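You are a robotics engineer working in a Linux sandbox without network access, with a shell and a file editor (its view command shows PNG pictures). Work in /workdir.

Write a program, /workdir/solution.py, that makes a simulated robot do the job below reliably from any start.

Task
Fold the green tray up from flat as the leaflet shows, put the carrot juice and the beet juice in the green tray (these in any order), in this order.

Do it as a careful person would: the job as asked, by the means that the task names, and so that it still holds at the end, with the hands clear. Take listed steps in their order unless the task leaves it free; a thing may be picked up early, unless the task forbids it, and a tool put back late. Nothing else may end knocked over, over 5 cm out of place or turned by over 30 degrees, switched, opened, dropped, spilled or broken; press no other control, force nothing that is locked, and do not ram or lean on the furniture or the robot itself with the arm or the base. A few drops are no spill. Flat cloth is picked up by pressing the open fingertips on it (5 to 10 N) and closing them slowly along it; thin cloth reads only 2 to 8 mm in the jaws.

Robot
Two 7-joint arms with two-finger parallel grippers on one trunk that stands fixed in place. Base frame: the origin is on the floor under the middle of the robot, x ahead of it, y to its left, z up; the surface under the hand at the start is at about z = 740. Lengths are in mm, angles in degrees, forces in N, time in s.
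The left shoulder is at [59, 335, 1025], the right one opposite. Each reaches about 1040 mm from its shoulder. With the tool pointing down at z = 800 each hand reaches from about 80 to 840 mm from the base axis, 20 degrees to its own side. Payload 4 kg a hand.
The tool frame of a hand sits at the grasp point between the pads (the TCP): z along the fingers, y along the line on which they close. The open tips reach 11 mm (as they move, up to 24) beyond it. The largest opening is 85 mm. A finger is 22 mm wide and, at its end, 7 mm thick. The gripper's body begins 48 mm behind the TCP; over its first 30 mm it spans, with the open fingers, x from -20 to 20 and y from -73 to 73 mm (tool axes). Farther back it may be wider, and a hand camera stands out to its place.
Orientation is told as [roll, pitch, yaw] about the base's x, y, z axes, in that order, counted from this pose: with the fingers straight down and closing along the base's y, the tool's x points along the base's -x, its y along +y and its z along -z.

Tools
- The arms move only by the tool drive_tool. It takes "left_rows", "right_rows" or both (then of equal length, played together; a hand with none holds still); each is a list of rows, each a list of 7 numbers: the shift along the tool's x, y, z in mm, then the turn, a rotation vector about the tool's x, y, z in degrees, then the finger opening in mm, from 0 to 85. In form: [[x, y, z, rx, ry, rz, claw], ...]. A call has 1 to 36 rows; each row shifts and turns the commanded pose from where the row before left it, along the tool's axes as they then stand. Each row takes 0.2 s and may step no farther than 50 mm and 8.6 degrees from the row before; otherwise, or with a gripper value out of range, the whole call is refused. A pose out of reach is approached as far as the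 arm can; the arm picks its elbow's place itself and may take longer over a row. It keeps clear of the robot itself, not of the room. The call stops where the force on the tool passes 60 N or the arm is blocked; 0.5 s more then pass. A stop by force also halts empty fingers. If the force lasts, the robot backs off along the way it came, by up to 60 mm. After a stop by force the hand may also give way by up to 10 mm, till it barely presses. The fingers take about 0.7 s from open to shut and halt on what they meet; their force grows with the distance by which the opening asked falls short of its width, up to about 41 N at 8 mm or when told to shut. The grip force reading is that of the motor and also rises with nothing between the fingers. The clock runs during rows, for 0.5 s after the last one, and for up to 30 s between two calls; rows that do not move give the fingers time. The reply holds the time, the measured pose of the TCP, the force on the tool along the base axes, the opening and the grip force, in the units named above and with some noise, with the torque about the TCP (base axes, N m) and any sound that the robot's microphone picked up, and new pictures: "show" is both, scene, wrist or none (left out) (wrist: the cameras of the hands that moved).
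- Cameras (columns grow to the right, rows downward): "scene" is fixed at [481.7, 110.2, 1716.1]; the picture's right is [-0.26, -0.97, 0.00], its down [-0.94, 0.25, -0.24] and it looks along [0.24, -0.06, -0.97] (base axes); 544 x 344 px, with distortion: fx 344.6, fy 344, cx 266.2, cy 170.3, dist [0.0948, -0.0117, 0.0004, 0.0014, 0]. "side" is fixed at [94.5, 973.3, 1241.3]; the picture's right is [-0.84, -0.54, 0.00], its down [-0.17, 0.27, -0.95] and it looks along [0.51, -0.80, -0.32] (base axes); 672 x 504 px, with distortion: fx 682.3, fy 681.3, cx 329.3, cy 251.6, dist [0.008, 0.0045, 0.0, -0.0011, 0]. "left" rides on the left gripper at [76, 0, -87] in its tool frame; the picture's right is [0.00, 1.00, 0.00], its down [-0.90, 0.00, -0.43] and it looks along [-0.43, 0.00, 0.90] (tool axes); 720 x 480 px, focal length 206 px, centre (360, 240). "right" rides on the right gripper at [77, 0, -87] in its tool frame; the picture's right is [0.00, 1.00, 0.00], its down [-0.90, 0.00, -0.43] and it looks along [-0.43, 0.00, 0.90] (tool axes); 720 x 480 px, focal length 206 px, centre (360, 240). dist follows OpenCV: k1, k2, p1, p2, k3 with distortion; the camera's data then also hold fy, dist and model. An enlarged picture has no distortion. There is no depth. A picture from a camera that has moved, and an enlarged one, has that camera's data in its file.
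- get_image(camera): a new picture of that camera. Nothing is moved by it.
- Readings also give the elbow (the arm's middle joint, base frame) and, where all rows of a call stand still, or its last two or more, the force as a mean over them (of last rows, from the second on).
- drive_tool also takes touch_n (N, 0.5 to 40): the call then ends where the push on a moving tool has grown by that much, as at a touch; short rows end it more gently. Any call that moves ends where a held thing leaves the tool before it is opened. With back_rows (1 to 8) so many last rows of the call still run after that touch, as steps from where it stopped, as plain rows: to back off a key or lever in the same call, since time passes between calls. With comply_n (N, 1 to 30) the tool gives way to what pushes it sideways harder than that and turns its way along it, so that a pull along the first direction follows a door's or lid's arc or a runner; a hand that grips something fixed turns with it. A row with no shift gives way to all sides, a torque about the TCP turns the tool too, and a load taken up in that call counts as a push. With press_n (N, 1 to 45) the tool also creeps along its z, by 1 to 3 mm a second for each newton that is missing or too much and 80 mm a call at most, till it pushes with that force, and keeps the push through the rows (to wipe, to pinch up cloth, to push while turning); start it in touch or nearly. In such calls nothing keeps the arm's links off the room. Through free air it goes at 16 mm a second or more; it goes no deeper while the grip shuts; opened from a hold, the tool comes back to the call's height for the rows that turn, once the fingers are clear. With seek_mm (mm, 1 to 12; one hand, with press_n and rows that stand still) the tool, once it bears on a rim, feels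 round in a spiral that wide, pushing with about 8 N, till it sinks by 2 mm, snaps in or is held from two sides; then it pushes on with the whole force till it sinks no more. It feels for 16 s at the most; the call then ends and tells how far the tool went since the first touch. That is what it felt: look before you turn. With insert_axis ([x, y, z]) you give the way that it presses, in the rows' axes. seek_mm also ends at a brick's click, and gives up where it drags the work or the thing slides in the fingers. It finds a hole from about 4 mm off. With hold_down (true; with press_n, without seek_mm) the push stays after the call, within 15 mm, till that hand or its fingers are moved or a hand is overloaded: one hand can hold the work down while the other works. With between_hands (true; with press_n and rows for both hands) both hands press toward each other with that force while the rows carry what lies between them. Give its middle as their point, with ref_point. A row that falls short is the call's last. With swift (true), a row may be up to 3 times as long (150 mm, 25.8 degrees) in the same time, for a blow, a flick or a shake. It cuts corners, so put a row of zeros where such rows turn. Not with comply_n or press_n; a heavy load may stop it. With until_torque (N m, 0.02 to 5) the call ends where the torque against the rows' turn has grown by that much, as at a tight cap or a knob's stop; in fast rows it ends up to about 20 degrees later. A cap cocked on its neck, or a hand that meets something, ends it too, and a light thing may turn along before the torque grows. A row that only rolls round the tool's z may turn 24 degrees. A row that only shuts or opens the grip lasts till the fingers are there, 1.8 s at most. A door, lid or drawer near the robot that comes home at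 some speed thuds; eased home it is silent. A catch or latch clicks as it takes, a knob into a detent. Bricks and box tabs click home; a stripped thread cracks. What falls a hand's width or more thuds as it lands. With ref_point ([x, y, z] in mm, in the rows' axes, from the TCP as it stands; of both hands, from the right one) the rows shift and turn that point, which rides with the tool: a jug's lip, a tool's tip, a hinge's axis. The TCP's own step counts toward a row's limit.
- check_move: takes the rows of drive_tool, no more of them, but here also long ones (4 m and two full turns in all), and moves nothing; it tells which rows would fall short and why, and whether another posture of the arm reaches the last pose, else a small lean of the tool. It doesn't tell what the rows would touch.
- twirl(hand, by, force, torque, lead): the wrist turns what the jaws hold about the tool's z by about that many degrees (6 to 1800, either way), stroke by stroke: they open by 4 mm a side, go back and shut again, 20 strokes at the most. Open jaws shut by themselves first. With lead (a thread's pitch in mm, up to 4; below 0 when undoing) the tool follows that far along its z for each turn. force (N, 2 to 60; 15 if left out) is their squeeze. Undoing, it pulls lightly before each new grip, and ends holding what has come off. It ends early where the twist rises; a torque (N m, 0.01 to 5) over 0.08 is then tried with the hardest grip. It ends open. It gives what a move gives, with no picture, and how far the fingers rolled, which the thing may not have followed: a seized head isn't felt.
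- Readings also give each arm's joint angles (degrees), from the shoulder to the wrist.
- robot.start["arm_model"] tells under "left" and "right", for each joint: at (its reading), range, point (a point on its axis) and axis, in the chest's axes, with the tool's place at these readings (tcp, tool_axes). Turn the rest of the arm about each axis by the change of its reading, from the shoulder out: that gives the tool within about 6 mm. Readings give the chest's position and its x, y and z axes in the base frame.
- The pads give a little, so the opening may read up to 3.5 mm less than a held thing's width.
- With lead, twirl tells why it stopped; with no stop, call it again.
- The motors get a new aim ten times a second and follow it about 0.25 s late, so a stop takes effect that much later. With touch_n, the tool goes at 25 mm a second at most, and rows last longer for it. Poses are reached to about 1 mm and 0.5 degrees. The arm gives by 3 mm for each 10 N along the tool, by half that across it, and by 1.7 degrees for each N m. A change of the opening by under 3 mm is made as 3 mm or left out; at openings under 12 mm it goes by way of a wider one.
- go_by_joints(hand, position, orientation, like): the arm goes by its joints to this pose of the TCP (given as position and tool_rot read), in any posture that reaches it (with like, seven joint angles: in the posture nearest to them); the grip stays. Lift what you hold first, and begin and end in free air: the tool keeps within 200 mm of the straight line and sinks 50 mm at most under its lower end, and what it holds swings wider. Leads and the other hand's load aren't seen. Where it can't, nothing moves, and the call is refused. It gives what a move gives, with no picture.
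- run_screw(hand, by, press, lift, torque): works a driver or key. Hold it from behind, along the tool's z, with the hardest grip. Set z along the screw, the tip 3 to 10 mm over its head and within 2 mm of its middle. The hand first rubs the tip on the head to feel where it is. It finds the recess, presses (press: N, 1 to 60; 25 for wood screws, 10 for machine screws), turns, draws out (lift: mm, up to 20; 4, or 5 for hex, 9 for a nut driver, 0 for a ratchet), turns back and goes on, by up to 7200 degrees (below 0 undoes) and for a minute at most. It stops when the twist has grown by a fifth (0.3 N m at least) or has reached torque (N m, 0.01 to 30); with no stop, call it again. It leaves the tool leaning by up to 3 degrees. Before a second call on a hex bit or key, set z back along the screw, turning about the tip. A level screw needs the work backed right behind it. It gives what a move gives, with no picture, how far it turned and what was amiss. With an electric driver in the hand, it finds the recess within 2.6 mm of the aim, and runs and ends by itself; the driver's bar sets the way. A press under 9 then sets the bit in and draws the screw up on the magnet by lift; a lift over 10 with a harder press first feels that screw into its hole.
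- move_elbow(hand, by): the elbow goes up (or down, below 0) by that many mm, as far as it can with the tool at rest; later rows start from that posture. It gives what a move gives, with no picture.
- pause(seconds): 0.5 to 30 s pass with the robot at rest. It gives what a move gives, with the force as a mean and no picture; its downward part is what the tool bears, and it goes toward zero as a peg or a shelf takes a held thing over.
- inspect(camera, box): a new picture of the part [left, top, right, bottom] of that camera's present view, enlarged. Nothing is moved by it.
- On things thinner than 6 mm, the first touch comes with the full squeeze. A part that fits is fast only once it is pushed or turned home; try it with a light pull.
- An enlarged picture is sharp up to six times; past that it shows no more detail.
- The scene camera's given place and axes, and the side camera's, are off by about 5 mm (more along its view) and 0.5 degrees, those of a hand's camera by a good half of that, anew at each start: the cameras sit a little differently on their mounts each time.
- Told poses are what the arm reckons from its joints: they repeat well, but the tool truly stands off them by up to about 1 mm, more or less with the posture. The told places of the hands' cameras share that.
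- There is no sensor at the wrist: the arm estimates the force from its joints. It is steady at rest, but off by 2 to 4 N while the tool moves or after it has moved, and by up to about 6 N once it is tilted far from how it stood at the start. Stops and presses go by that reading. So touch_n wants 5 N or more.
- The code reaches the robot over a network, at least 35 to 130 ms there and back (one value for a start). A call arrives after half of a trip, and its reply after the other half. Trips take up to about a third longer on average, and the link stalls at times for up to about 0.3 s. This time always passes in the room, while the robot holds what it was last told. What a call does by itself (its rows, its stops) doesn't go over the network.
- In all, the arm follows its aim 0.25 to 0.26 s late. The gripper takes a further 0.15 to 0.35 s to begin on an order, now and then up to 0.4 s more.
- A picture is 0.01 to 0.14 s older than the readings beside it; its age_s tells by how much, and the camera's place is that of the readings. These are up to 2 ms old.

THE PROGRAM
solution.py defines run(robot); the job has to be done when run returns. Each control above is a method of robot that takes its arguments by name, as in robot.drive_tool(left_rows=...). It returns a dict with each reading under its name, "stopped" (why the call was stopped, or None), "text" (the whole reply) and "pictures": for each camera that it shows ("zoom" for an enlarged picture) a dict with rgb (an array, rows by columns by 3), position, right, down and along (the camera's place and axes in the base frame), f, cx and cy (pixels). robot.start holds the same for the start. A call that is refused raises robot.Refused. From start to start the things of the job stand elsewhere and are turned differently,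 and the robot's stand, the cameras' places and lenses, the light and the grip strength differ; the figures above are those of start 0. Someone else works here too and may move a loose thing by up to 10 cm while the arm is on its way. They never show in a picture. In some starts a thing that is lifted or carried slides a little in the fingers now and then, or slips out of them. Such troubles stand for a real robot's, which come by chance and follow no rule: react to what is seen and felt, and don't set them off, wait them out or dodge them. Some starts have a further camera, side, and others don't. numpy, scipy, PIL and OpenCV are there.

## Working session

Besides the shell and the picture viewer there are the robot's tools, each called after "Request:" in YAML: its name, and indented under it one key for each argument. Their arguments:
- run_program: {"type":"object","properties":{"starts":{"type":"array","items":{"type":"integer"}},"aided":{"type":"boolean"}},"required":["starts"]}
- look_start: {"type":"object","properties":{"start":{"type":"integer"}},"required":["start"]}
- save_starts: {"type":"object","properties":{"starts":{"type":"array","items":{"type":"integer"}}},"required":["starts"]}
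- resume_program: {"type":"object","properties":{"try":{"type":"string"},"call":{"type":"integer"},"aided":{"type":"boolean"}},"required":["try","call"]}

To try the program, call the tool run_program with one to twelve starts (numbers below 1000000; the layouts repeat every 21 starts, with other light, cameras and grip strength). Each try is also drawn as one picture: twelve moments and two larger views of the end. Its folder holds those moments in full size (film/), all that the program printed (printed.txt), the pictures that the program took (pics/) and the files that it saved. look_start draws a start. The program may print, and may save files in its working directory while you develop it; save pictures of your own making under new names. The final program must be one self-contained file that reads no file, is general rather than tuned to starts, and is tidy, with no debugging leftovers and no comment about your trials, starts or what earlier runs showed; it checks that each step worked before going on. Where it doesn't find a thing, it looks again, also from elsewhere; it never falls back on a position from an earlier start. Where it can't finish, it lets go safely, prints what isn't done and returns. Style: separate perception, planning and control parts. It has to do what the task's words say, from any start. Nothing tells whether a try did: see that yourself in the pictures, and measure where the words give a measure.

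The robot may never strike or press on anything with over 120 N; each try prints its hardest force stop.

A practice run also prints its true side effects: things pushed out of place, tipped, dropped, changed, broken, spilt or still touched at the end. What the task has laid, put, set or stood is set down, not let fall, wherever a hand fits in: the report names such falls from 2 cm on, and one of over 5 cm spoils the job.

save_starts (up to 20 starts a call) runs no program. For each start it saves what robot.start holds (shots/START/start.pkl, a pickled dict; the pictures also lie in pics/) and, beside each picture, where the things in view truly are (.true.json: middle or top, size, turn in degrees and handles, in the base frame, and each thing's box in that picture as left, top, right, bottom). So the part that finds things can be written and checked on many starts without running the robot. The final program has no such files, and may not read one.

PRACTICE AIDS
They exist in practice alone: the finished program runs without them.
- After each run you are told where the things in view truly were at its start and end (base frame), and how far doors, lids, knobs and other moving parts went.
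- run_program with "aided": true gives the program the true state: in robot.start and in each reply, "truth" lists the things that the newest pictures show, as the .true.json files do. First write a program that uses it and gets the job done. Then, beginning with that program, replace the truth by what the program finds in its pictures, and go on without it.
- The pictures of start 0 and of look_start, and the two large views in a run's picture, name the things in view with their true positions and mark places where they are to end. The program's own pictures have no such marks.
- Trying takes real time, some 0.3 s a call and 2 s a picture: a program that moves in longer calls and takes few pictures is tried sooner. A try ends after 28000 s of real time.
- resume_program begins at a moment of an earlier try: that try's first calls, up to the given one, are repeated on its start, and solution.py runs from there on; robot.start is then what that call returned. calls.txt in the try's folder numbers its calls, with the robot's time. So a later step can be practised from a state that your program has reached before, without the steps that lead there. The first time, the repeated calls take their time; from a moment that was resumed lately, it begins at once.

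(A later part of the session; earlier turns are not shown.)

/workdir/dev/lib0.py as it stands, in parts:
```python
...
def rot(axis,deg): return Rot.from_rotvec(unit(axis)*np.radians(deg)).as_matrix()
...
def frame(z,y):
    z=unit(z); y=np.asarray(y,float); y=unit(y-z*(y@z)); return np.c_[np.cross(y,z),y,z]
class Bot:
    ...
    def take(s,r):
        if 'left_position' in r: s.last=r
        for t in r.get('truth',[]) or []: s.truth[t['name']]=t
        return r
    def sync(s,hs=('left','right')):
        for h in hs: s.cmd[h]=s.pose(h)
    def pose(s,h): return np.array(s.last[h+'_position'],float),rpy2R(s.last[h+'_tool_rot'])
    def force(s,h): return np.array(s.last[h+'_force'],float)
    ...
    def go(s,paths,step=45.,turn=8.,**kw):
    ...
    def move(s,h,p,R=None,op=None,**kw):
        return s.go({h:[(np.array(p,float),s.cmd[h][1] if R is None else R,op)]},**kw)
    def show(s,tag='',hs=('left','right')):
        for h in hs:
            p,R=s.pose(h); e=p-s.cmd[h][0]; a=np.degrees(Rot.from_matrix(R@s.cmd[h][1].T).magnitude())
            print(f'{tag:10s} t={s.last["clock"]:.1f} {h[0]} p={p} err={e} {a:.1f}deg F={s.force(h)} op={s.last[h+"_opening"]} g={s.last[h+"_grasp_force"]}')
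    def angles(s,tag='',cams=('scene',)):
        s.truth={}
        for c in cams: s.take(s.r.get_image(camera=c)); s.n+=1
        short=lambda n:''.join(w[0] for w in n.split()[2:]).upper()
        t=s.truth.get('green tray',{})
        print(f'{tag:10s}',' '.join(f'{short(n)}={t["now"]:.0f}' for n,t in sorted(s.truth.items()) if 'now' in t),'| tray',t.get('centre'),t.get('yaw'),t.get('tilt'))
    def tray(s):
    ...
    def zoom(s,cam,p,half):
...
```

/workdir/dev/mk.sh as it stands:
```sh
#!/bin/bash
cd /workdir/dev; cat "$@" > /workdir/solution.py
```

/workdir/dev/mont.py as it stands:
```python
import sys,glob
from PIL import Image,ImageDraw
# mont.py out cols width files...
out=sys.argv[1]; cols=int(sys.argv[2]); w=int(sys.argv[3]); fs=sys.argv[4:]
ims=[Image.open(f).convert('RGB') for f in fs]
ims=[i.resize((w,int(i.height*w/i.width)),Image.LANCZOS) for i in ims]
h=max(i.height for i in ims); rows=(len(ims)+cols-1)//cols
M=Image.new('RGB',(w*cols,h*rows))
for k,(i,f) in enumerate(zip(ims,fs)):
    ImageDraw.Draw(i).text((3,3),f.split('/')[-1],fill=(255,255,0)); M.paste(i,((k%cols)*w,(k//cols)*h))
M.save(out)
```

```bash
cd /workdir/dev; cat > e5.py <<'E'
def run(robot):
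    b=Bot(robot); c,u,v=b.tray()
    P=lambda a,bb,z: c+a*u+bb*v+z*Z
    tip=lambda p,R,d=24.: p-R[:,2]*d
    RL=frame(rot(v,0)@(-Z*np.cos(.6)+u*np.sin(.6)),-u)
    RR=frame(-Z,v)
    b.go({'left':[(tip(P(0,25,60),RL),RL,0)],'right':[(tip(P(0,-120,120),RR),RR,0)]})
    b.move('left',tip(P(0,25,10),RL))
    b.move('left',tip(P(0,25,-11),RL),step=3); b.show('hold',['left'])
    for name,tilt,op,press,push in (('side',0,0,3.,4),('side',-10,0,3.,4),('inner',-3,50,3.,4),('back',0,0,3.,4),('back',5,0,3.,4),('side',0,0,5.,7),('inner',-3,50,5.,7)):
        t=np.radians(tilt)
        RR=frame(-Z*np.cos(t)-v*np.sin(t),v if name!='side' else -u)
        d=24. if op==0 else 21.
        off={'inner':[0,-op/2,d],'back':[0,7,d],'side':[-9,0,d]}[name]
        ref=lambda p: p-RR@np.array(off)
        b.move('right',ref(P(0,-116,25)),RR,op=op)
        b.move('right',ref(P(0,-116,6)),RR,op=op)
        b.move('right',ref(P(0,-116,-6)),step=1.,touch_n=5)
        q=b.pose('right')[0]+RR@np.array(off); z0=q[2]-740
        log=f'{name} {tilt} {press} z0={z0:.1f}:'
        def rec(y):
            q=b.pose('right')[0]+RR@np.array(off)-c; F=b.force('right')
            return f' [v{q@v:.1f} z{q[2]-z0:.1f} F{F@v:.1f},{F[2]:.1f} H{b.force("left")@v:.1f}]'
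        for y in (-110,-107+push/2,-107+push):
            b.move('right',ref(P(0,y,z0-press)),step=2); log+=rec(y)
        b.zoom('side',P(0,-105,15),45)
        for a in (0.5,2,4,8):
            b.move('right',ref(P(0,-107+push+a/8,z0+a)),step=2); log+=rec(0)
            b.take(robot.get_image(camera='side')); log+=f' FW={b.truth["green tray front wall"]["now"]}'
        print(log)
        b.zoom('side',P(0,-105,15),45); b.angles()
        if b.truth['green tray front wall']['now']>5: break
        c,u,v=b.tray()
E
./mk.sh lib0.py e5.py
```

```text
(no output)
```

Request:
run_program:
  starts: [8]
  aided: true

```text
start 8: the program ran to its end; ended at 108 s after 122 calls; force stops 0; side effects: none; picture: runs/008_start8/film.png
truly, at the start (base frame, mm): green tray middle [658.0, 7.0, 741.0], turned -85.0 degrees; carrot juice middle [866.0, 142.0, 806.0], turned 97.0 degrees; green tray inside top [662.0, 7.0, 742.0], turned -85.0 degrees; beet juice middle [817.0, -51.0, 806.0], turned 156.0 degrees; juicing bowl middle [640.0, -279.0, 776.0], turned 0.0 degrees; green tray right front ear middle [588.0, -113.0, 741.0], turned to -0.0 degrees (shut 90.0, open 0.0); green tray right inner wall middle [673.0, -166.0, 741.0], turned to -0.0 degrees (shut 90.0, open 0.0); green tray right wall top middle [671.0, -138.0, 741.0], turned to -0.0 degrees (shut 90.0, open 0.0); wiper cage middle [575.0, -413.0, 765.0], turned -90.0 degrees; green tray right outer wall middle [668.0, -110.0, 741.0], turned to 0.0 degrees (shut 90.0, open 0.0); green tray left inner wall middle [643.0, 179.0, 741.0], turned to -0.0 degrees (shut 90.0, open 0.0); green tray left front ear middle [568.0, 112.0, 741.0], turned to -0.0 degrees (shut 90.0,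 open 0.0); green tray front wall middle [576.0, 0.0, 741.0], turned to -0.0 degrees (shut 90.0, open 0.0); green tray left wall top middle [646.0, 151.0, 741.0], turned to -0.0 degrees (shut 90.0, open 0.0); green tray left outer wall middle [648.0, 123.0, 741.0], turned to 0.0 degrees (shut 90.0, open 0.0); cone strainer middle [706.0, -412.0, 768.0], turned -90.0 degrees
truly, at the end (base frame, mm): green tray middle [685.0, 4.0, 741.0], turned -85.0 degrees; carrot juice middle [866.0, 142.0, 806.0], turned 97.0 degrees; green tray inside top [689.0, 5.0, 742.0], turned -85.0 degrees; beet juice middle [823.0, -51.0, 806.0], turned 158.0 degrees; green tray front wall middle [604.0, -2.0, 741.0], turned to 0.6 degrees (shut 90.0, open 0.0); green tray back wall middle [767.0, 11.0, 741.0], turned to 0.0 degrees (shut 90.0, open 0.0); green tray left outer wall middle [676.0, 121.0, 741.0], turned to 0.0 degrees (shut 90.0, open 0.0); green tray right front ear middle [615.0, -115.0, 741.0], turned to 0.0 degrees (shut 90.0, open 0.0); green tray left front ear middle [596.0, 110.0, 741.0], turned to 0.0 degrees (shut 90.0, open 0.0); green tray left back ear middle [756.0, 124.0, 741.0], turned to 0.0 degrees (shut 90.0, open 0.0); green tray left wall top middle [673.0, 149.0, 741.0], turned to -0.0 degrees (shut 90.0, open 0.0); green tray right outer wall middle [695.0, -112.0, 741.0], turned to 0.0 degrees (shut 90.0, open 0.0); green tray right back ear middle [775.0, -101.0, 741.0], turned to 0.0 degrees (shut 90.0, open 0.0); green tray left inner wall middle [671.0, 177.0, 741.0], turned to -0.0 degrees (shut 90.0, open 0.0); green tray right wall top middle [697.0, -140.0, 741.0], turned to -0.0 degrees (shut 90.0, open 0.0); green tray right inner wall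 middle [700.0, -168.0, 741.0], turned to -0.0 degrees (shut 90.0, open 0.0)
truly, parts that move: green tray right front ear turns from 90 (shut) to 0 (open) degrees: -0 at the start, -0 to -0 on the way, 0 at the end; green tray right inner wall turns from 90 (shut) to 0 (open) degrees: -0 at the start, -0 to -0 on the way, -0 at the end; green tray right wall top turns from 90 (shut) to 0 (open) degrees: -0 at the start, -0 to -0 on the way, -0 at the end; green tray right outer wall turns from 90 (shut) to 0 (open) degrees: 0 at the start, 0 to 0 on the way, 0 at the end; green tray left inner wall turns from 90 (shut) to 0 (open) degrees: -0 at the start, -0 to -0 on the way, -0 at the end; green tray left front ear turns from 90 (shut) to 0 (open) degrees: -0 at the start, -0 to -0 on the way, 0 at the end; green tray front wall turns from 90 (shut) to 0 (open) degrees: -0 at the start, -0 to 0.6 on the way, 0.6 at the end; green tray left wall top turns from 90 (shut) to 0 (open) degrees: -0 at the start, -0 to -0 on the way, -0 at the end
2.3] FW=0.5 [v-102.0 z4.1 F-0.8,0.5 H2.0] FW=0.5 [v-102.5 z8.5 F-0.2,-0.4 H1.9] FW=0.5
           BW=0 FW=0 LBE=0 LFE=0 LIW=-0 LOW=0 LWT=-0 RBE=0 RFE=0 RIW=0 ROW=0 RWT=0 | tray [665.0, 6.0, 741.0] -85.0 0
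side -10 3.0 z0=3.5: [v-110.5 z0.0 F-4.0,6.1 H0.9] [v-106.1 z0.1 F-4.7,6.9 H1.0] [v-103.9 z0.0 F-5.8,7.0 H1.1] [v-102.5 z0.0 F-1.5,1.1 H1.0] FW=0.5 [v-102.5 z2.2 F-1.1,-0.1 H1.0] FW=0.5 [v-101.6 z4.2 F-0.9,-0.8 H1.0] FW=0.5 [v-102.0 z7.9 F0.4,-1.2 H1.0] FW=0.5
           BW=0 FW=0 LBE=0 LFE=0 LIW=-0 LOW=0 LWT=-0 RBE=0 RFE=0 RIW=-0 ROW=0 RWT=0 | tray [665.0, 7.0, 741.0] -85.0 0
inner -3 3.0 z0=0.0: [v-111.8 z0.0 F-5.5,6.7 H3.3] [v-107.6 z0.4 F-8.4,6.6 H6.1] [v-106.4 z0.6 F-9.2,6.7 H6.5] [v-105.3 z0.4 F-6.9,2.8 H6.8] FW=-0.0 [v-105.4 z0.6 F-6.1,1.0 H6.5] FW=-0.0 [v-105.1 z2.2 F-5.6,-1.7 H6.3] FW=-0.0 [v-103.0 z7.1 F-4.7,-1.2 H4.9] FW=0.0
           BW=0 FW=0 LBE=0 LFE=0 LIW=-0 LOW=0 LWT=-0 RBE=0 RFE=0 RIW=-0 ROW=0 RWT=-0 | tray [668.0, 7.0, 741.0] -85.0 0
back 0 3.0 z0=-0.1: [v-110.2 z-0.1 F-4.1,5.9 H1.2] [v-105.2 z0.1 F-3.5,5.0 H1.3] [v-103.6 z0.6 F-4.4,6.5 H1.3] [v-102.7 z1.7 F-2.5,2.3 H1.2] FW=-0.0 [v-102.4 z1.9 F-0.7,1.4 H1.0] FW=-0.0 [v-102.5 z4.0 F-0.2,0.6 H0.8] FW=-0.0 [v-101.1 z8.9 F0.7,0.1 H0.8] FW=-0.0
           BW=0 FW=-0 LBE=0 LFE=0 LIW=-0 LOW=0 LWT=-0 RBE=0 RFE=0 RIW=-0 ROW=0 RWT=-0 | tray [671.0, 6.0, 741.0] -85.0 0
back 5 3.0 z0=-0.4: [v-111.4 z0.1 F-4.1,5.3 H0.8] [v-107.2 z0.1 F-7.0,5.8 H2.9] [v-105.3 z0.0 F-7.0,5.8 H4.3] [v-104.7 z0.2 F-5.4,0.9 H4.8] FW=-0.0 [v-104.5 z0.9 F-5.2,-0.7 H4.9] FW=-0.0 [v-104.4 z1.8 F-4.7,-1.5 H4.7] FW=-0.0 [v-102.6 z6.9 F-3.4,-0.9 H3.5] FW=-0.0
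           BW=0 FW=0 LBE=0 LFE=0 LIW=-0 LOW=0 LWT=-0 RBE=0 RFE=0 RIW=-0 ROW=0 RWT=-0 | tray [675.0, 7.0, 741.0] -84.0 0
side 0 5.0 z0=0.1: [v-111.1 z-0.1 F-6.4,9.0 H1.6] [v-105.2 z0.0 F-6.5,8.6 H1.6] [v-102.4 z0.0 F-7.0,9.2 H1.6] [v-101.1 z0.0 F-1.7,0.5 H1.7] FW=0.0 [v-99.8 z1.9 F-1.2,-0.7 H1.6] FW=0.6 [v-100.1 z4.6 F-1.1,0.5 H1.6] FW=0.6 [v-98.7 z8.0 F-0.9,-0.2 H1.5] FW=0.6
           BW=-0 FW=1 LBE=0 LFE=0 LIW=-0 LOW=0 LWT=-0 RBE=0 RFE=0 RIW=-0 ROW=0 RWT=-0 | tray [686.0, 6.0, 741.0] -85.0 0
inner -3 5.0 z0=8.6: [v-111.2 z-1.3 F-3.4,7.3 H3.3] [v-106.6 z-1.3 F-7.4,6.4 H5.0] [v-104.6 z-1.5 F-8.7,6.9 H6.5] [v-102.1 z1.8 F-2.3,3.3 H4.0] FW=0.6 [v-102.1 z2.5 F-2.3,1.5 H3.8] FW=0.6 [v-101.8 z3.3 F-2.4,-0.4 H3.6] FW=0.6 [v-100.6 z6.3 F-2.5,-3.8 H2.5] FW=0.6
           BW=0 FW=1 LBE=0 LFE=0 LIW=-0 LOW=0 LWT=-0 RBE=0 RFE=0 RIW=-0 ROW=0 RWT=-0 | tray [685.0, 4.0, 741.0] -85.0 0
```

```bash
cd /workdir; head -3 runs/008_start8/printed.txt | cut -c1-500; python3 dev/mont.py m.png 4 400 $(ls runs/008_start8/pics/0*zoom.png | head -8) runs/008_start8/pics/01?_side.png
```

```text
hold       t=6.0 l p=[682.5  22.4 761.7] err=[ 0.8 -0.3 12.9] 0.3deg F=[-4.5  3.8 17.6] op=0.0 g=29.7
side 0 3.0 z0=0.0: [v-111.4 z0.2 F-4.3,6.2 H1.6] [v-106.6 z0.1 F-5.2,5.9 H2.9] [v-105.3 z0.2 F-6.3,6.3 H2.6] [v-104.6 z0.1 F-4.2,2.9 H2.6] FW=0.0 [v-103.5 z1.6 F-3.9,-0.4 H2.3] FW=0.5 [v-102.0 z4.1 F-0.8,0.5 H2.0] FW=0.5 [v-102.5 z8.5 F-0.2,-0.4 H1.9] FW=0.5
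           BW=0 FW=0 LBE=0 LFE=0 LIW=-0 LOW=0 LWT=-0 RBE=0 RFE=0 RIW=0 ROW=0 RWT=0 | tray [665.0, 6.0, 741.0] -85.0 0
```

View /workdir/m.png

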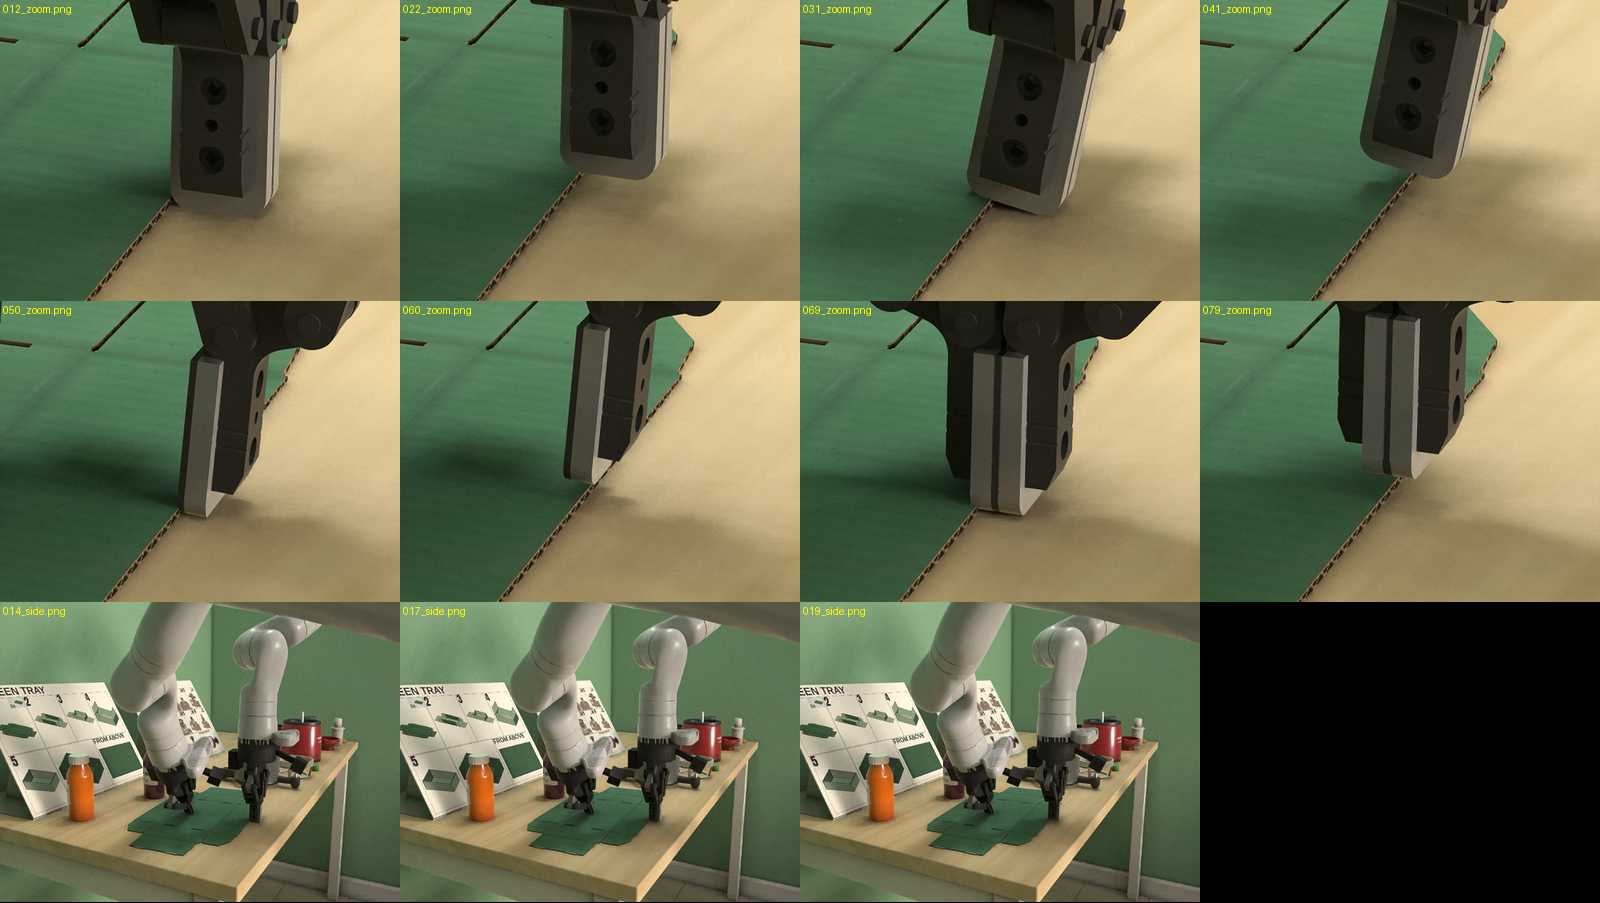

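```bash
cd /workdir/dev; cat > e6.py <<'E'
def run(robot):
    b=Bot(robot); c,u,v=b.tray()
    P=lambda a,bb,z: c+a*u+bb*v+z*Z
    tip=lambda p,R,d=24.: p-R[:,2]*d
    RL=frame(rot(v,0)@(-Z*np.cos(.6)+u*np.sin(.6)),-u)
    RR=frame(-Z,v)
    b.go({'left':[(tip(P(-20,35,60),RL),RL,0)],'right':[(tip(P(0,-120,120),RR),RR,0)]})
    H=tip(P(-20,35,-11),RL)
    b.move('left',tip(P(-20,35,10),RL))
    for name,tilt,op,press,push in (('side',0,0,3.,4),('back',0,0,3.,4),('inner',-3,50,3.,4),('back',5,0,3.,4),('side',0,0,5.,7),('inner',-3,50,5.,7)):
        t=np.radians(tilt)
        RR=frame(-Z*np.cos(t)-v*np.sin(t),v if name!='side' else -u)
        RR=rot(v,10)@RR if name=='xside' else RR
        d=24. if op==0 else 21.
        off={'inner':[0,-op/2,d],'back':[0,7,d],'side':[-11,0,d]}[name]
        ref=lambda p: p-RR@np.array(off)
        b.move('right',ref(P(20,-116,25)),RR,op=op)
        b.move('right',ref(P(20,-116,6)),RR,op=op)
        b.move('right',ref(P(20,-116,-6)),step=1.,touch_n=5); f0=b.force('left')[2]
        b.sync(); b.move('left',H,RL,step=3)
        q=b.pose('right')[0]+RR@np.array(off); z0=q[2]-740
        log=f'{name} {tilt} {press} z0={z0:.1f} Lz {f0} {b.force("left")[2]}:'
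        def rec(y):
            q=b.pose('right')[0]+RR@np.array(off)-c; F=b.force('right')
            return f' [v{q@v:.1f} z{q[2]-z0:.1f} F{F@v:.1f},{F[2]:.1f} H{b.force("left")@v:.1f}]'
        for y in (-110,-107+push/2,-107+push):
            b.move('right',ref(P(20,y,z0-press)),step=2); log+=rec(y)
        for a in (0.5,2,4,8):
            b.move('right',ref(P(20,-107+push+a/8,z0+a)),step=2); log+=rec(0)
            b.take(robot.inspect(camera='side',box=[200,250,500,450])); log+=f' FW={b.truth["green tray front wall"]["now"]}'
        print(log)
        b.angles()
        if b.truth['green tray front wall']['now']>5: break
        c,u,v=b.tray()
E
./mk.sh lib0.py e6.py
```

```text
(no output)
```

Request:
run_program:
  starts: [8]
  aided: true

```text
start 8: the program ran to its end; ended at 38 s after 34 calls; force stops 0; side effects: gift is still touched; gift front is still touched; picture: runs/009_start8/film.png
truly, at the start (base frame, mm): green tray middle [658.0, 7.0, 741.0], turned -85.0 degrees; carrot juice middle [866.0, 142.0, 806.0], turned 97.0 degrees; green tray inside top [662.0, 7.0, 742.0], turned -85.0 degrees; beet juice middle [817.0, -51.0, 806.0], turned 156.0 degrees; juicing bowl middle [640.0, -279.0, 776.0], turned 0.0 degrees; green tray right front ear middle [588.0, -113.0, 741.0], turned to -0.0 degrees (shut 90.0, open 0.0); green tray right inner wall middle [673.0, -166.0, 741.0], turned to -0.0 degrees (shut 90.0, open 0.0); green tray right wall top middle [671.0, -138.0, 741.0], turned to -0.0 degrees (shut 90.0, open 0.0); wiper cage middle [575.0, -413.0, 765.0], turned -90.0 degrees; green tray right outer wall middle [668.0, -110.0, 741.0], turned to 0.0 degrees (shut 90.0, open 0.0); green tray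 left inner wall middle [643.0, 179.0, 741.0], turned to -0.0 degrees (shut 90.0, open 0.0); green tray left front ear middle [568.0, 112.0, 741.0], turned to -0.0 degrees (shut 90.0, open 0.0); green tray front wall middle [576.0, 0.0, 741.0], turned to -0.0 degrees (shut 90.0, open 0.0); green tray left wall top middle [646.0, 151.0, 741.0], turned to -0.0 degrees (shut 90.0, open 0.0); green tray left outer wall middle [648.0, 123.0, 741.0], turned to 0.0 degrees (shut 90.0, open 0.0); cone strainer middle [706.0, -412.0, 768.0], turned -90.0 degrees
truly, at the end (base frame, mm): green tray middle [663.0, 6.0, 741.0], turned -84.0 degrees; carrot juice middle [866.0, 142.0, 806.0], turned 97.0 degrees; green tray inside top [667.0, 6.0, 742.0], turned -84.0 degrees; beet juice middle [817.0, -51.0, 806.0], turned 156.0 degrees; green tray front wall middle [582.0, -3.0, 744.0], turned to 6.8 degrees (shut 90.0, open 0.0); green tray back wall middle [745.0, 14.0, 741.0], turned to 0.0 degrees (shut 90.0, open 0.0); green tray left outer wall middle [651.0, 122.0, 741.0], turned to 0.0 degrees (shut 90.0, open 0.0); green tray left back ear middle [732.0, 126.0, 741.0], turned to 0.0 degrees (shut 90.0, open 0.0); green tray right front ear middle [595.0, -115.0, 744.0], turned to 0.0 degrees (shut 90.0, open 0.0); green tray left wall top middle [649.0, 150.0, 741.0], turned to 0.0 degrees (shut 90.0, open 0.0); green tray left front ear middle [572.0, 110.0, 744.0], turned to 0.0 degrees (shut 90.0, open 0.0); green tray left inner wall middle [646.0, 178.0, 741.0], turned to 0.0 degrees (shut 90.0, open 0.0); green tray right outer wall middle [675.0, -111.0, 741.0], turned to 0.0 degrees (shut 90.0, open 0.0); green tray right back ear middle [755.0, -98.0, 741.0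], turned to 0.0 degrees (shut 90.0, open 0.0); green tray right wall top middle [678.0, -139.0, 741.0], turned to -0.0 degrees (shut 90.0, open 0.0); green tray right inner wall middle [681.0, -167.0, 741.0], turned to -0.0 degrees (shut 90.0, open 0.0)
truly, parts that move: green tray right front ear turns from 90 (shut) to 0 (open) degrees: -0 at the start, -0 to -0 on the way, 0 at the end; green tray right inner wall turns from 90 (shut) to 0 (open) degrees: -0 at the start, -0 to -0 on the way, -0 at the end; green tray right wall top turns from 90 (shut) to 0 (open) degrees: -0 at the start, -0 to -0 on the way, -0 at the end; green tray right outer wall turns from 90 (shut) to 0 (open) degrees: 0 at the start, 0 to 0 on the way, 0 at the end; green tray left inner wall turns from 90 (shut) to 0 (open) degrees: -0 at the start, -0 to -0 on the way, 0 at the end; green tray left front ear turns from 90 (shut) to 0 (open) degrees: -0 at the start, -0 to -0 on the way, 0 at the end; green tray front wall turns from 90 (shut) to 0 (open) degrees: -0 at the start, -0 to 6.8 on the way, 6.8 at the end; green tray left wall top turns from 90 (shut) to 0 (open) degrees: -0 at the start, -0 to -0 on the way, 0 at the end
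side 0 3.0 z0=0.4 Lz 0.4 18.4: [v-111.1 z-0.4 F-5.0,6.2 H-2.6] [v-107.0 z-0.3 F-6.6,6.2 H-2.3] [v-105.7 z0.0 F-7.9,7.1 H-0.7] [v-105.0 z0.3 F-5.3,0.8 H-0.1] FW=0.1 [v-104.8 z1.2 F-4.0,0.0 H-0.2] FW=1.2 [v-104.6 z3.3 F-3.7,-0.4 H-0.1] FW=2.1 [v-102.3 z7.5 F-0.4,0.7 H-0.2] FW=1.1
           BW=0 FW=1 LBE=0 LFE=0 LIW=-0 LOW=0 LWT=0 RBE=0 RFE=0 RIW=-0 ROW=0 RWT=-0 | tray [662.0, 6.0, 741.0] -85.0 0
back 0 3.0 z0=0.2 Lz 2.7 19.2: [v-111.4 z-0.2 F-5.8,5.7 H-1.0] [v-107.8 z-0.3 F-7.5,6.7 H-1.1] [v-107.5 z-0.3 F-10.0,7.9 H-0.9] [v-106.6 z-0.3 F-7.4,2.6 H-0.6] FW=1.0 [v-106.1 z0.0 F-5.7,-0.3 H-0.4] FW=1.2 [v-105.7 z1.7 F-5.4,-0.7 H-0.2] FW=3.1 [v-105.2 z5.1 F-5.2,-1.5 H0.1] FW=6.8
           BW=0 FW=7 LBE=0 LFE=0 LIW=0 LOW=0 LWT=0 RBE=0 RFE=0 RIW=-0 ROW=0 RWT=-0 | tray [663.0, 6.0, 741.0] -84.0 0
```

```bash
cd /workdir/dev; cat > e7.py <<'E'
def run(robot):
    b=Bot(robot); c,u,v=b.tray()
    P=lambda a,bb,z: c+a*u+bb*v+z*Z
    tip=lambda p,R,d=24.: p-R[:,2]*d
    RL=frame(rot(v,0)@(-Z*np.cos(.7)+u*np.sin(.7)),-u)
    RR=frame(-Z,v)
    b.go({'left':[(tip(P(-20,40,60),RL),RL,0)],'right':[(tip(P(0,-120,120),RR),RR,0)]})
    H=tip(P(-20,40,-11),RL)
    b.move('left',tip(P(-20,40,10),RL))
    off=np.array([0,6,24.]); ref=lambda p,R=RR: p-R@off
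    b.move('right',ref(P(20,-114,6)),RR)
    b.move('left',H,RL,step=3)
    def ang(tag):
        b.take(robot.inspect(camera='side',box=[200,250,500,450])); T=b.truth
        q=b.pose('right')[0]+b.pose('right')[1]@off-c; F=b.force('right')
        print(f'{tag:12s} t={b.last["clock"]:.1f} FW={T["green tray front wall"]["now"]} tray v={(np.array(T["green tray"]["centre"])-c)@v:.1f} tilt={T["green tray"]["tilt"]} tip v{q@v:.1f} z{q[2]:.1f} F{F@v:.1f},{F[2]:.1f}')
    path=[(ref(P(20,-114,-3)),RR),(ref(P(20,-108,-3)),RR),(ref(P(20,-103,-3)),RR),(ref(P(20,-103,0)),RR)]
    for a in range(4,33,4):
        r=np.radians(a); path.append((ref(P(20,-55.7-47*np.cos(r),51*np.sin(r))),RR))
    b.go({'right':path},step=4); ang('lift 32')
    b.move('right',ref(P(20,-125,28))); ang('free')
    b.take(robot.pause(seconds=3)); ang('3s')
    c,u,v=b.tray()
    R2=frame(-Z*np.cos(.8)+v*np.sin(.8),u*-1)
    off=np.array([0,0,24.])
    b.move('right',ref(P(20,-125,30),R2),R2)
    for top in (60,90,110,130,150):
        path=[(ref(P(20,-125,12),R2),R2),(ref(P(20,-100,10),R2),R2)]
        for a in list(range(30,top,10))+[top]:
            r=np.radians(a); k=9 if a<100 else 10
            path.append((ref(P(20,-55.7-40*np.cos(r)-k*np.sin(r),1+40*np.sin(r)-k*np.cos(r)),R2),R2))
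        if top>60: path=path[3:]
        b.go({'right':path},step=10); ang(f'at {top}')
        b.go({'right':path[::-1][:-2 if top==60 else None]+[(ref(P(20,-115,20),R2),R2)]},step=10); ang('free')
        b.take(robot.pause(seconds=3)); ang('3s')
    b.take(robot.pause(seconds=30)); ang('33s')
E
./mk.sh lib0.py e7.py
```

```text
(no output)
```

Request:
run_program:
  starts: [8]
  aided: true

```text
start 8: the program ran to its end; ended at 100 s after 43 calls; force stops 0; side effects: gift is still touched; picture: runs/010_start8/film.png
truly, at the start (base frame, mm): green tray middle [658.0, 7.0, 741.0], turned -85.0 degrees; carrot juice middle [866.0, 142.0, 806.0], turned 97.0 degrees; green tray inside top [662.0, 7.0, 742.0], turned -85.0 degrees; beet juice middle [817.0, -51.0, 806.0], turned 156.0 degrees; juicing bowl middle [640.0, -279.0, 776.0], turned 0.0 degrees; green tray right front ear middle [588.0, -113.0, 741.0], turned to -0.0 degrees (shut 90.0, open 0.0); green tray right inner wall middle [673.0, -166.0, 741.0], turned to -0.0 degrees (shut 90.0, open 0.0); green tray right wall top middle [671.0, -138.0, 741.0], turned to -0.0 degrees (shut 90.0, open 0.0); wiper cage middle [575.0, -413.0, 765.0], turned -90.0 degrees; green tray right outer wall middle [668.0, -110.0, 741.0], turned to 0.0 degrees (shut 90.0, open 0.0); green tray left inner wall middle [643.0, 179.0, 741.0], turned to -0.0 degrees (shut 90.0, open 0.0); green tray left front ear middle [568.0, 112.0, 741.0], turned to -0.0 degrees (shut 90.0, open 0.0); green tray front wall middle [576.0, 0.0, 741.0], turned to -0.0 degrees (shut 90.0, open 0.0); green tray left wall top middle [646.0, 151.0, 741.0], turned to -0.0 degrees (shut 90.0, open 0.0);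 green tray left outer wall middle [648.0, 123.0, 741.0], turned to 0.0 degrees (shut 90.0, open 0.0); cone strainer middle [706.0, -412.0, 768.0], turned -90.0 degrees
truly, at the end (base frame, mm): green tray middle [661.0, 6.0, 741.0], turned -85.0 degrees; carrot juice middle [866.0, 142.0, 806.0], turned 97.0 degrees; green tray inside top [665.0, 6.0, 742.0], turned -85.0 degrees; beet juice middle [817.0, -51.0, 806.0], turned 156.0 degrees; green tray back wall middle [742.0, 12.0, 741.0], turned to 0.0 degrees (shut 90.0, open 0.0); green tray front wall middle [579.0, -1.0, 741.0], turned to -0.0 degrees (shut 90.0, open 0.0); green tray left back ear middle [731.0, 125.0, 741.0], turned to 0.0 degrees (shut 90.0, open 0.0); green tray left outer wall middle [651.0, 122.0, 741.0], turned to 0.0 degrees (shut 90.0, open 0.0); green tray right front ear middle [590.0, -114.0, 741.0], turned to 0.0 degrees (shut 90.0, open 0.0); green tray left wall top middle [649.0, 150.0, 741.0], turned to -0.0 degrees (shut 90.0, open 0.0); green tray left front ear middle [571.0, 111.0, 741.0], turned to 0.0 degrees (shut 90.0, open 0.0); green tray left inner wall middle [646.0, 178.0, 741.0], turned to -0.0 degrees (shut 90.0, open 0.0); green tray right back ear middle [750.0, -100.0, 741.0], turned to 0.0 degrees (shut 90.0, open 0.0); green tray right outer wall middle [670.0, -111.0, 741.0], turned to 0.0 degrees (shut 90.0, open 0.0); green tray right wall top middle [673.0, -139.0, 741.0], turned to -0.0 degrees (shut 90.0, open 0.0); green tray right inner wall middle [675.0, -167.0, 741.0], turned to -0.0 degrees (shut 90.0, open 0.0)
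truly, parts that move: green tray right front ear turns from 90 (shut) to 0 (open) degrees: -0 at the start, -0 to -0 on the way, 0 at the end; green tray right inner wall turns from 90 (shut) to 0 (open) degrees: -0 at the start, -0 to -0 on the way, -0 at the end; green tray right wall top turns from 90 (shut) to 0 (open) degrees: -0 at the start, -0 to -0 on the way, -0 at the end; green tray right outer wall turns from 90 (shut) to 0 (open) degrees: 0 at the start, 0 to 0 on the way, 0 at the end; green tray left inner wall turns from 90 (shut) to 0 (open) degrees: -0 at the start, -0 to -0 on the way, -0 at the end; green tray left front ear turns from 90 (shut) to 0 (open) degrees: -0 at the start, -0 to -0 on the way, 0 at the end; green tray front wall turns from 90 (shut) to 0 (open) degrees: -0 at the start, -0 to -0 on the way, -0 at the end; green tray left wall top turns from 90 (shut) to 0 (open) degrees: -0 at the start, -0 to -0 on the way, -0 at the end
lift 32      t=11.1 FW=-0.0 tray v=1.9 tilt=0 tip v-96.5 z27.2 F0.2,-0.7
free         t=12.2 FW=-0.0 tray v=1.9 tilt=0 tip v-126.4 z28.1 F1.0,0.3
3s           t=16.0 FW=-0.0 tray v=1.9 tilt=0 tip v-125.7 z28.3 F0.8,0.6
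at 60        t=22.9 FW=-0.0 tray v=0.0 tilt=0 tip v-84.4 z29.6 F1.6,0.7
free         t=25.8 FW=-0.0 tray v=0.0 tilt=0 tip v-116.7 z20.4 F1.8,0.1
3s           t=29.6 FW=-0.0 tray v=0.0 tilt=0 tip v-116.3 z20.0 F2.0,0.8
at 90        t=31.9 FW=-0.0 tray v=0.0 tilt=0 tip v-65.6 z41.0 F0.1,0.3
free         t=34.5 FW=-0.0 tray v=0.0 tilt=0 tip v-116.4 z20.2 F3.0,0.1
3s           t=38.3 FW=-0.0 tray v=0.0 tilt=0 tip v-116.5 z19.9 F2.9,-0.1
at 110       t=41.0 FW=-0.0 tray v=0.0 tilt=0 tip v-52.2 z41.8 F-0.1,1.8
free         t=44.0 FW=-0.0 tray v=0.0 tilt=0 tip v-116.4 z19.7 F3.2,1.1
3s           t=47.8 FW=-0.0 tray v=0.0 tilt=0 tip v-116.2 z20.0 F3.0,1.2
at 130       t=51.0 FW=-0.0 tray v=0.0 tilt=0 tip v-38.5 z38.2 F0.2,0.4
free         t=54.5 FW=-0.0 tray v=0.0 tilt=0 tip v-116.1 z19.8 F1.6,1.3
3s           t=58.3 FW=-0.0 tray v=0.0 tilt=0 tip v-115.9 z19.8 F1.5,1.4
at 150       t=61.8 FW=-0.0 tray v=0.0 tilt=0 tip v-27.2 z29.3 F0.6,0.6
free         t=65.8 FW=-0.0 tray v=0.0 tilt=0 tip v-115.9 z19.6 F2.6,1.4
3s           t=69.5 FW=-0.0 tray v=0.0 tilt=0 tip v-115.8 z19.6 F2.6,1.3
33s          t=100.3 FW=-0.0 tray v=1.0 tilt=0 tip v-115.7 z19.6 F2.7,1.3
```

```bash
cd /workdir/dev; cat > e8.py <<'E'
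def run(robot):
    b=Bot(robot); c,u,v=b.tray(); c0=c.copy()
    P=lambda a,bb,z: c+a*u+bb*v+z*Z
    tip=lambda p,R,d=24.: p-R[:,2]*d
    RL=frame(rot(v,0)@(-Z*np.cos(.7)+u*np.sin(.7)),-u)
    RR=frame(-Z,v)
    b.go({'left':[(tip(P(-10,40,60),RL),RL,0)],'right':[(tip(P(0,-120,120),RR),RR,0)]})
    H=tip(P(-10,40,-13),RL)
    b.move('left',tip(P(-10,40,10),RL))
    r=b.move('left',H,RL,step=3); print('truth in reply', 'truth' in r, len(r.get('truth',[])))
    out=open('log.txt','w')
    for name,tilt,yaw,op in (('back',0,0,0),('back',6,0,0),('back',-4,0,0),('inner',-3,0,50),('side',0,0,0),('side',6,0,0),('corner',0,45,0)):
      for press in (1.5,3,6):
        b.take(robot.inspect(camera='side',box=[200,250,500,450])); c,u,v=b.tray()
        t=np.radians(tilt)
        RR=frame(-Z*np.cos(t)-v*np.sin(t),rot(Z,yaw)@v if name!='side' else -u)
        d=24. if op==0 else 21.
        off=np.array({'inner':[0,-op/2,d],'back':[0,6,d],'side':[-11,0,d],'corner':[-11,6,d]}[name])
        ref=lambda p: p-RR@off
        b.move('right',ref(P(0,-113,25)),RR,op=op)
        b.move('right',ref(P(0,-113,-press)),step=6)
        def st():
            q=b.pose('right')[0]+b.pose('right')[1]@off-c; F=b.force('right')
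            return q@v,q[2],F@v,F[2]
        z0=st()[1]; log=f'{name} {tilt} p{press} z0={z0:.1f} Fz={st()[3]}:'
        for y in np.arange(-109,-100,1.):
            b.move('right',ref(P(0,y,-press))); q=st()
            log+=f' {q[0]+107:.1f}/{q[1]-z0:.1f}/{-q[2]:.1f}'
            if q[1]-z0>.8: break
        b.move('right',ref(P(0,y,8)),step=2)
        b.take(robot.inspect(camera='side',box=[200,250,500,450]))
        log+=f' FW={b.truth["green tray front wall"]["now"]} dv={(np.array(b.truth["green tray"]["centre"])-c)@v:.0f}'
        print(log)
        b.move('right',ref(P(0,-118,10)))
        if b.truth["green tray front wall"]["now"]>.5:
            b.move('right',ref(P(0,-118,20)));b.move('right',ref(P(0,-90,20))); b.move('right',ref(P(0,-90,-1)),step=8); b.move('right',ref(P(0,-90,20)))
        dv=(np.array(b.truth["green tray"]["centre"])-c0)@v
        if dv>5:
            b.move('left',H+[0,0,8]); b.move('left',H+[0,0,8]-dv*v,step=3); b.move('left',H+[0,0,20]-dv*v); b.move('left',H+[0,0,20]); b.move('left',H,step=5)
E
./mk.sh lib0.py e8.py
```

```text
(no output)
```

Request:
run_program:
  starts: [8]
  aided: true

```text
start 8: the program ran to its end; ended at 346 s after 358 calls; force stops 0; side effects: none; picture: runs/011_start8/film.png
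truly, at the start (base frame, mm): green tray middle [658.0, 7.0, 741.0], turned -85.0 degrees; carrot juice middle [866.0, 142.0, 806.0], turned 97.0 degrees; green tray inside top [662.0, 7.0, 742.0], turned -85.0 degrees; beet juice middle [817.0, -51.0, 806.0], turned 156.0 degrees; juicing bowl middle [640.0, -279.0, 776.0], turned 0.0 degrees; green tray right front ear middle [588.0, -113.0, 741.0], turned to -0.0 degrees (shut 90.0, open 0.0); green tray right inner wall middle [673.0, -166.0, 741.0], turned to -0.0 degrees (shut 90.0, open 0.0); green tray right wall top middle [671.0, -138.0, 741.0], turned to -0.0 degrees (shut 90.0, open 0.0); wiper cage middle [575.0, -413.0, 765.0], turned -90.0 degrees; green tray right outer wall middle [668.0, -110.0, 741.0], turned to 0.0 degrees (shut 90.0, open 0.0); green tray left inner wall middle [643.0, 179.0, 741.0], turned to -0.0 degrees (shut 90.0, open 0.0); green tray left front ear middle [568.0, 112.0, 741.0], turned to -0.0 degrees (shut 90.0, open 0.0); green tray front wall middle [576.0, 0.0, 741.0], turned to -0.0 degrees (shut 90.0, open 0.0); green tray left wall top middle [646.0, 151.0, 741.0], turned to -0.0 degrees (shut 90.0, open 0.0); green tray left outer wall middle [648.0, 123.0, 741.0], turned to 0.0 degrees (shut 90.0, open 0.0); cone strainer middle [706.0, -412.0, 768.0], turned -90.0 degrees
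truly, at the end (base frame, mm): green tray middle [711.0, 7.0, 741.0], turned -87.0 degrees; carrot juice middle [866.0, 142.0, 806.0], turned 97.0 degrees; green tray inside top [715.0, 7.0, 742.0], turned -87.0 degrees; beet juice middle [846.0, -51.0, 806.0], turned 158.0 degrees; green tray front wall middle [629.0, 3.0, 741.0], turned to -0.0 degrees (shut 90.0, open 0.0); green tray left outer wall middle [705.0, 124.0, 741.0], turned to 0.0 degrees (shut 90.0, open 0.0); green tray back wall middle [793.0, 11.0, 741.0], turned to -0.0 degrees (shut 90.0, open 0.0); green tray left front ear middle [625.0, 116.0, 741.0], turned to 0.1 degrees (shut 90.0, open 0.0); green tray left wall top middle [704.0, 152.0, 741.0], turned to -0.0 degrees (shut 90.0, open 0.0); green tray left back ear middle [786.0, 123.0, 741.0], turned to 0.0 degrees (shut 90.0, open 0.0); green tray right front ear middle [636.0, -110.0, 741.0], turned to 0.1 degrees (shut 90.0, open 0.0); green tray left inner wall middle [703.0, 180.0, 741.0], turned to -0.0 degrees (shut 90.0, open 0.0); green tray right outer wall middle [716.0, -110.0, 741.0], turned to 0.0 degrees (shut 90.0, open 0.0); green tray right back ear middle [796.0, -102.0, 741.0], turned to 0.0 degrees (shut 90.0, open 0.0); green tray right wall top middle [718.0, -138.0, 741.0], turned to -0.0 degrees (shut 90.0, open 0.0); green tray right inner wall middle [719.0, -166.0, 741.0], turned to -0.0 degrees (shut 90.0, open 0.0)
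truly, parts that move: green tray right front ear turns from 90 (shut) to 0 (open) degrees: -0 at the start, -0 to 0.1 on the way, 0.1 at the end; green tray right inner wall turns from 90 (shut) to 0 (open) degrees: -0 at the start, -0 to -0 on the way, -0 at the end; green tray right wall top turns from 90 (shut) to 0 (open) degrees: -0 at the start, -0 to -0 on the way, -0 at the end; green tray right outer wall turns from 90 (shut) to 0 (open) degrees: 0 at the start, 0 to 0 on the way, 0 at the end; green tray left inner wall turns from 90 (shut) to 0 (open) degrees: -0 at the start, -0 to -0 on the way, -0 at the end; green tray left front ear turns from 90 (shut) to 0 (open) degrees: -0 at the start, -0 to 0.1 on the way, 0.1 at the end; green tray front wall turns from 90 (shut) to 0 (open) degrees: -0 at the start, -0.1 to 1.2 on the way, -0 at the end; green tray left wall top turns from 90 (shut) to 0 (open) degrees: -0 at the start, -0 to -0 on the way, -0 at the end
 -0.9/0.1/9.4 0.2/0.5/9.9 1.4/1.2/9.5 FW=-0.0 dv=0
back -4 p1.5 z0=0.3 Fz=7.5: -3.6/0.1/5.4 -2.6/0.1/5.6 -2.6/0.1/5.7 -1.6/0.0/6.2 -0.8/-0.1/6.1 0.6/0.6/7.1 1.1/0.6/7.3 4.1/1.4/5.4 FW=-0.0 dv=0
back -4 p3 z0=0.5 Fz=10.4: -4.5/-0.1/7.6 -3.4/-0.1/7.2 -2.7/-0.0/7.5 -2.2/-0.1/8.3 -1.7/0.0/8.6 0.1/0.3/8.1 0.6/0.3/8.5 2.9/1.2/7.9 FW=-0.0 dv=0
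back -4 p6 z0=0.4 Fz=18.2: -5.9/0.1/10.5 -5.2/-0.1/11.1 -4.3/-0.1/11.7 -3.5/-0.2/11.6 -2.4/-0.1/11.4 -1.4/-0.1/11.3 0.1/0.1/10.9 0.2/0.1/11.4 2.5/0.9/9.5 FW=-0.0 dv=0
inner -3 p1.5 z0=-0.1 Fz=9.3: -5.4/-0.1/4.7 -4.0/-0.0/5.2 -4.0/-0.0/5.1 -2.4/-0.0/5.9 -2.1/-0.1/5.9 -0.8/-0.0/5.9 -0.0/-0.1/5.8 2.2/1.5/6.0 FW=-0.0 dv=0
inner -3 p3 z0=0.0 Fz=10.4: -5.8/-0.3/7.9 -4.9/-0.2/7.6 -3.4/-0.2/7.3 -3.4/-0.2/7.3 -2.4/-0.2/6.8 -1.6/-0.2/8.1 0.6/0.2/7.0 1.1/0.9/8.0 FW=-0.0 dv=0
  STOPPED stopped in row 1 (right hand): the held thing left the tool; the commanded pose is now the measured one
inner -3 p6 z0=-0.3 Fz=16.2: -6.1/0.1/8.7 -5.8/-0.0/10.3 -4.8/-0.0/9.7 -4.0/-0.0/10.5 -3.9/-0.0/10.3 -2.7/-0.3/11.0 -0.9/0.1/11.3 0.5/-0.1/10.9 1.3/2.1/1.8 FW=-0.0 dv=1
side 0 p1.5 z0=0.2 Fz=7.5: -3.6/0.1/4.0 -2.8/0.1/3.7 -1.8/0.2/3.6 -1.5/0.2/4.5 -1.0/0.0/5.1 -0.2/-0.1/5.8 0.5/-0.1/6.2 1.7/-0.1/6.3 2.6/-0.3/5.8 FW=1.1 dv=6
side 0 p3 z0=0.2 Fz=7.9: -3.5/-0.3/2.7 -3.1/-0.3/3.4 -2.3/0.1/3.5 -1.8/-0.2/5.2 -1.3/-0.2/5.7 -0.5/0.0/6.9 0.5/-0.1/5.5 1.7/-0.1/6.7 2.9/-0.1/5.8 FW=1.2 dv=6
side 0 p6 z0=0.2 Fz=13.1: -5.2/-0.3/8.5 -3.8/-0.2/9.0 -3.7/-0.2/9.4 -2.4/-0.2/8.7 -1.4/-0.1/9.3 -0.8/-0.1/10.3 -0.5/-0.3/10.0 0.9/-0.2/8.7 2.0/-0.1/9.0 FW=1.2 dv=5
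side 6 p1.5 z0=0.1 Fz=6.8: -3.4/0.2/3.0 -2.4/0.2/3.4 -1.6/-0.0/4.7 -1.6/-0.0/5.7 -0.6/0.3/5.8 -0.4/0.2/7.1 1.8/0.1/4.6 2.5/0.2/5.3 3.5/0.1/5.7 FW=0.0 dv=6
side 6 p3 z0=0.2 Fz=8.4: -3.4/0.1/6.0 -2.4/0.2/6.1 -1.2/-0.3/5.8 0.0/-0.1/5.5 0.6/-0.2/6.3 0.8/-0.1/6.5 2.1/-0.0/6.7 3.2/-0.1/7.2 4.9/-0.2/6.8 FW=0.9 dv=8
side 6 p6 z0=0.2 Fz=13.3: -4.2/-0.2/7.4 -3.1/-0.1/8.1 -3.1/-0.1/8.2 -1.8/-0.3/8.4 -1.2/-0.0/8.7 0.4/-0.2/8.8 0.6/-0.2/8.2 2.1/-0.0/8.6 2.9/-0.2/8.5 FW=0.3 dv=7
corner 0 p1.5 z0=0.1 Fz=5.7: -3.0/0.1/4.0 -3.0/0.1/4.3 -2.0/-0.0/4.0 -1.4/-0.1/5.1 0.5/-0.0/4.8 2.0/0.1/4.5 3.3/0.2/5.5 3.6/0.0/5.3 5.2/1.2/5.5 FW=0.0 dv=5
corner 0 p3 z0=0.2 Fz=9.7: -4.4/-0.2/5.5 -3.1/-0.2/5.5 -2.9/-0.2/5.7 -1.4/-0.0/5.1 0.7/-0.2/4.5 0.9/-0.2/5.1 2.7/0.6/4.2 3.6/0.9/4.2 FW=0.0 dv=4
corner 0 p6 z0=0.1 Fz=14.9: -4.8/0.0/9.1 -4.3/0.0/8.6 -3.7/-0.2/8.3 -2.0/0.1/8.5 -1.1/-0.2/8.8 0.3/-0.1/8.2 1.3/0.2/7.0 2.8/-0.2/7.4 2.8/-0.2/7.9 FW=-0.0 dv=4
```

```bash
cd /workdir; head -7 runs/011_start8/printed.txt | cut -c1-250; python3 dev/mont.py m.png 4 400 $(ls runs/011_start8/film/*.png | sed -n '2p;5p;8p;11p')
```

```text
truth in reply True 16
back 0 p1.5 z0=-0.1 Fz=5.0: -4.3/0.1/2.7 -2.6/-0.0/2.7 -1.7/-0.1/2.2 -1.2/0.6/3.1 -0.2/1.2/3.7 FW=-0.0 dv=0
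back 0 p3 z0=0.1 Fz=5.8: -4.6/-0.2/4.7 -3.3/-0.3/4.2 -1.6/-0.3/3.6 -1.0/-0.2/3.7 -0.6/0.3/4.8 1.2/0.9/4.9 FW=-0.0 dv=0
back 0 p6 z0=0.0 Fz=12.4: -5.4/-0.0/9.7 -4.5/-0.2/9.8 -3.4/-0.3/9.6 -2.0/-0.0/9.0 -0.7/-0.1/8.8 -0.5/-0.1/9.3 0.8/0.2/9.9 2.8/1.3/8.4 FW=-0.0 dv=0
back 6 p1.5 z0=-0.4 Fz=6.9: -4.1/0.3/4.7 -2.8/0.2/4.4 -0.9/0.1/4.7 -0.5/0.5/5.3 1.2/1.3/4.3 FW=-0.0 dv=0
back 6 p3 z0=-0.4 Fz=10.0: -4.0/0.1/4.2 -3.5/0.1/4.3 -2.4/0.1/4.6 -1.4/0.2/5.7 -0.3/0.3/5.4 0.6/0.8/5.7 1.5/0.9/6.1 FW=-0.0 dv=0
back 6 p6 z0=-0.4 Fz=15.2: -4.9/0.1/9.1 -3.7/0.1/9.4 -2.5/-0.1/9.0 -2.3/-0.1/9.5 -0.9/0.1/9.4 0.2/0.5/9.9 1.4/1.2/9.5 FW=-0.0 dv=0
```

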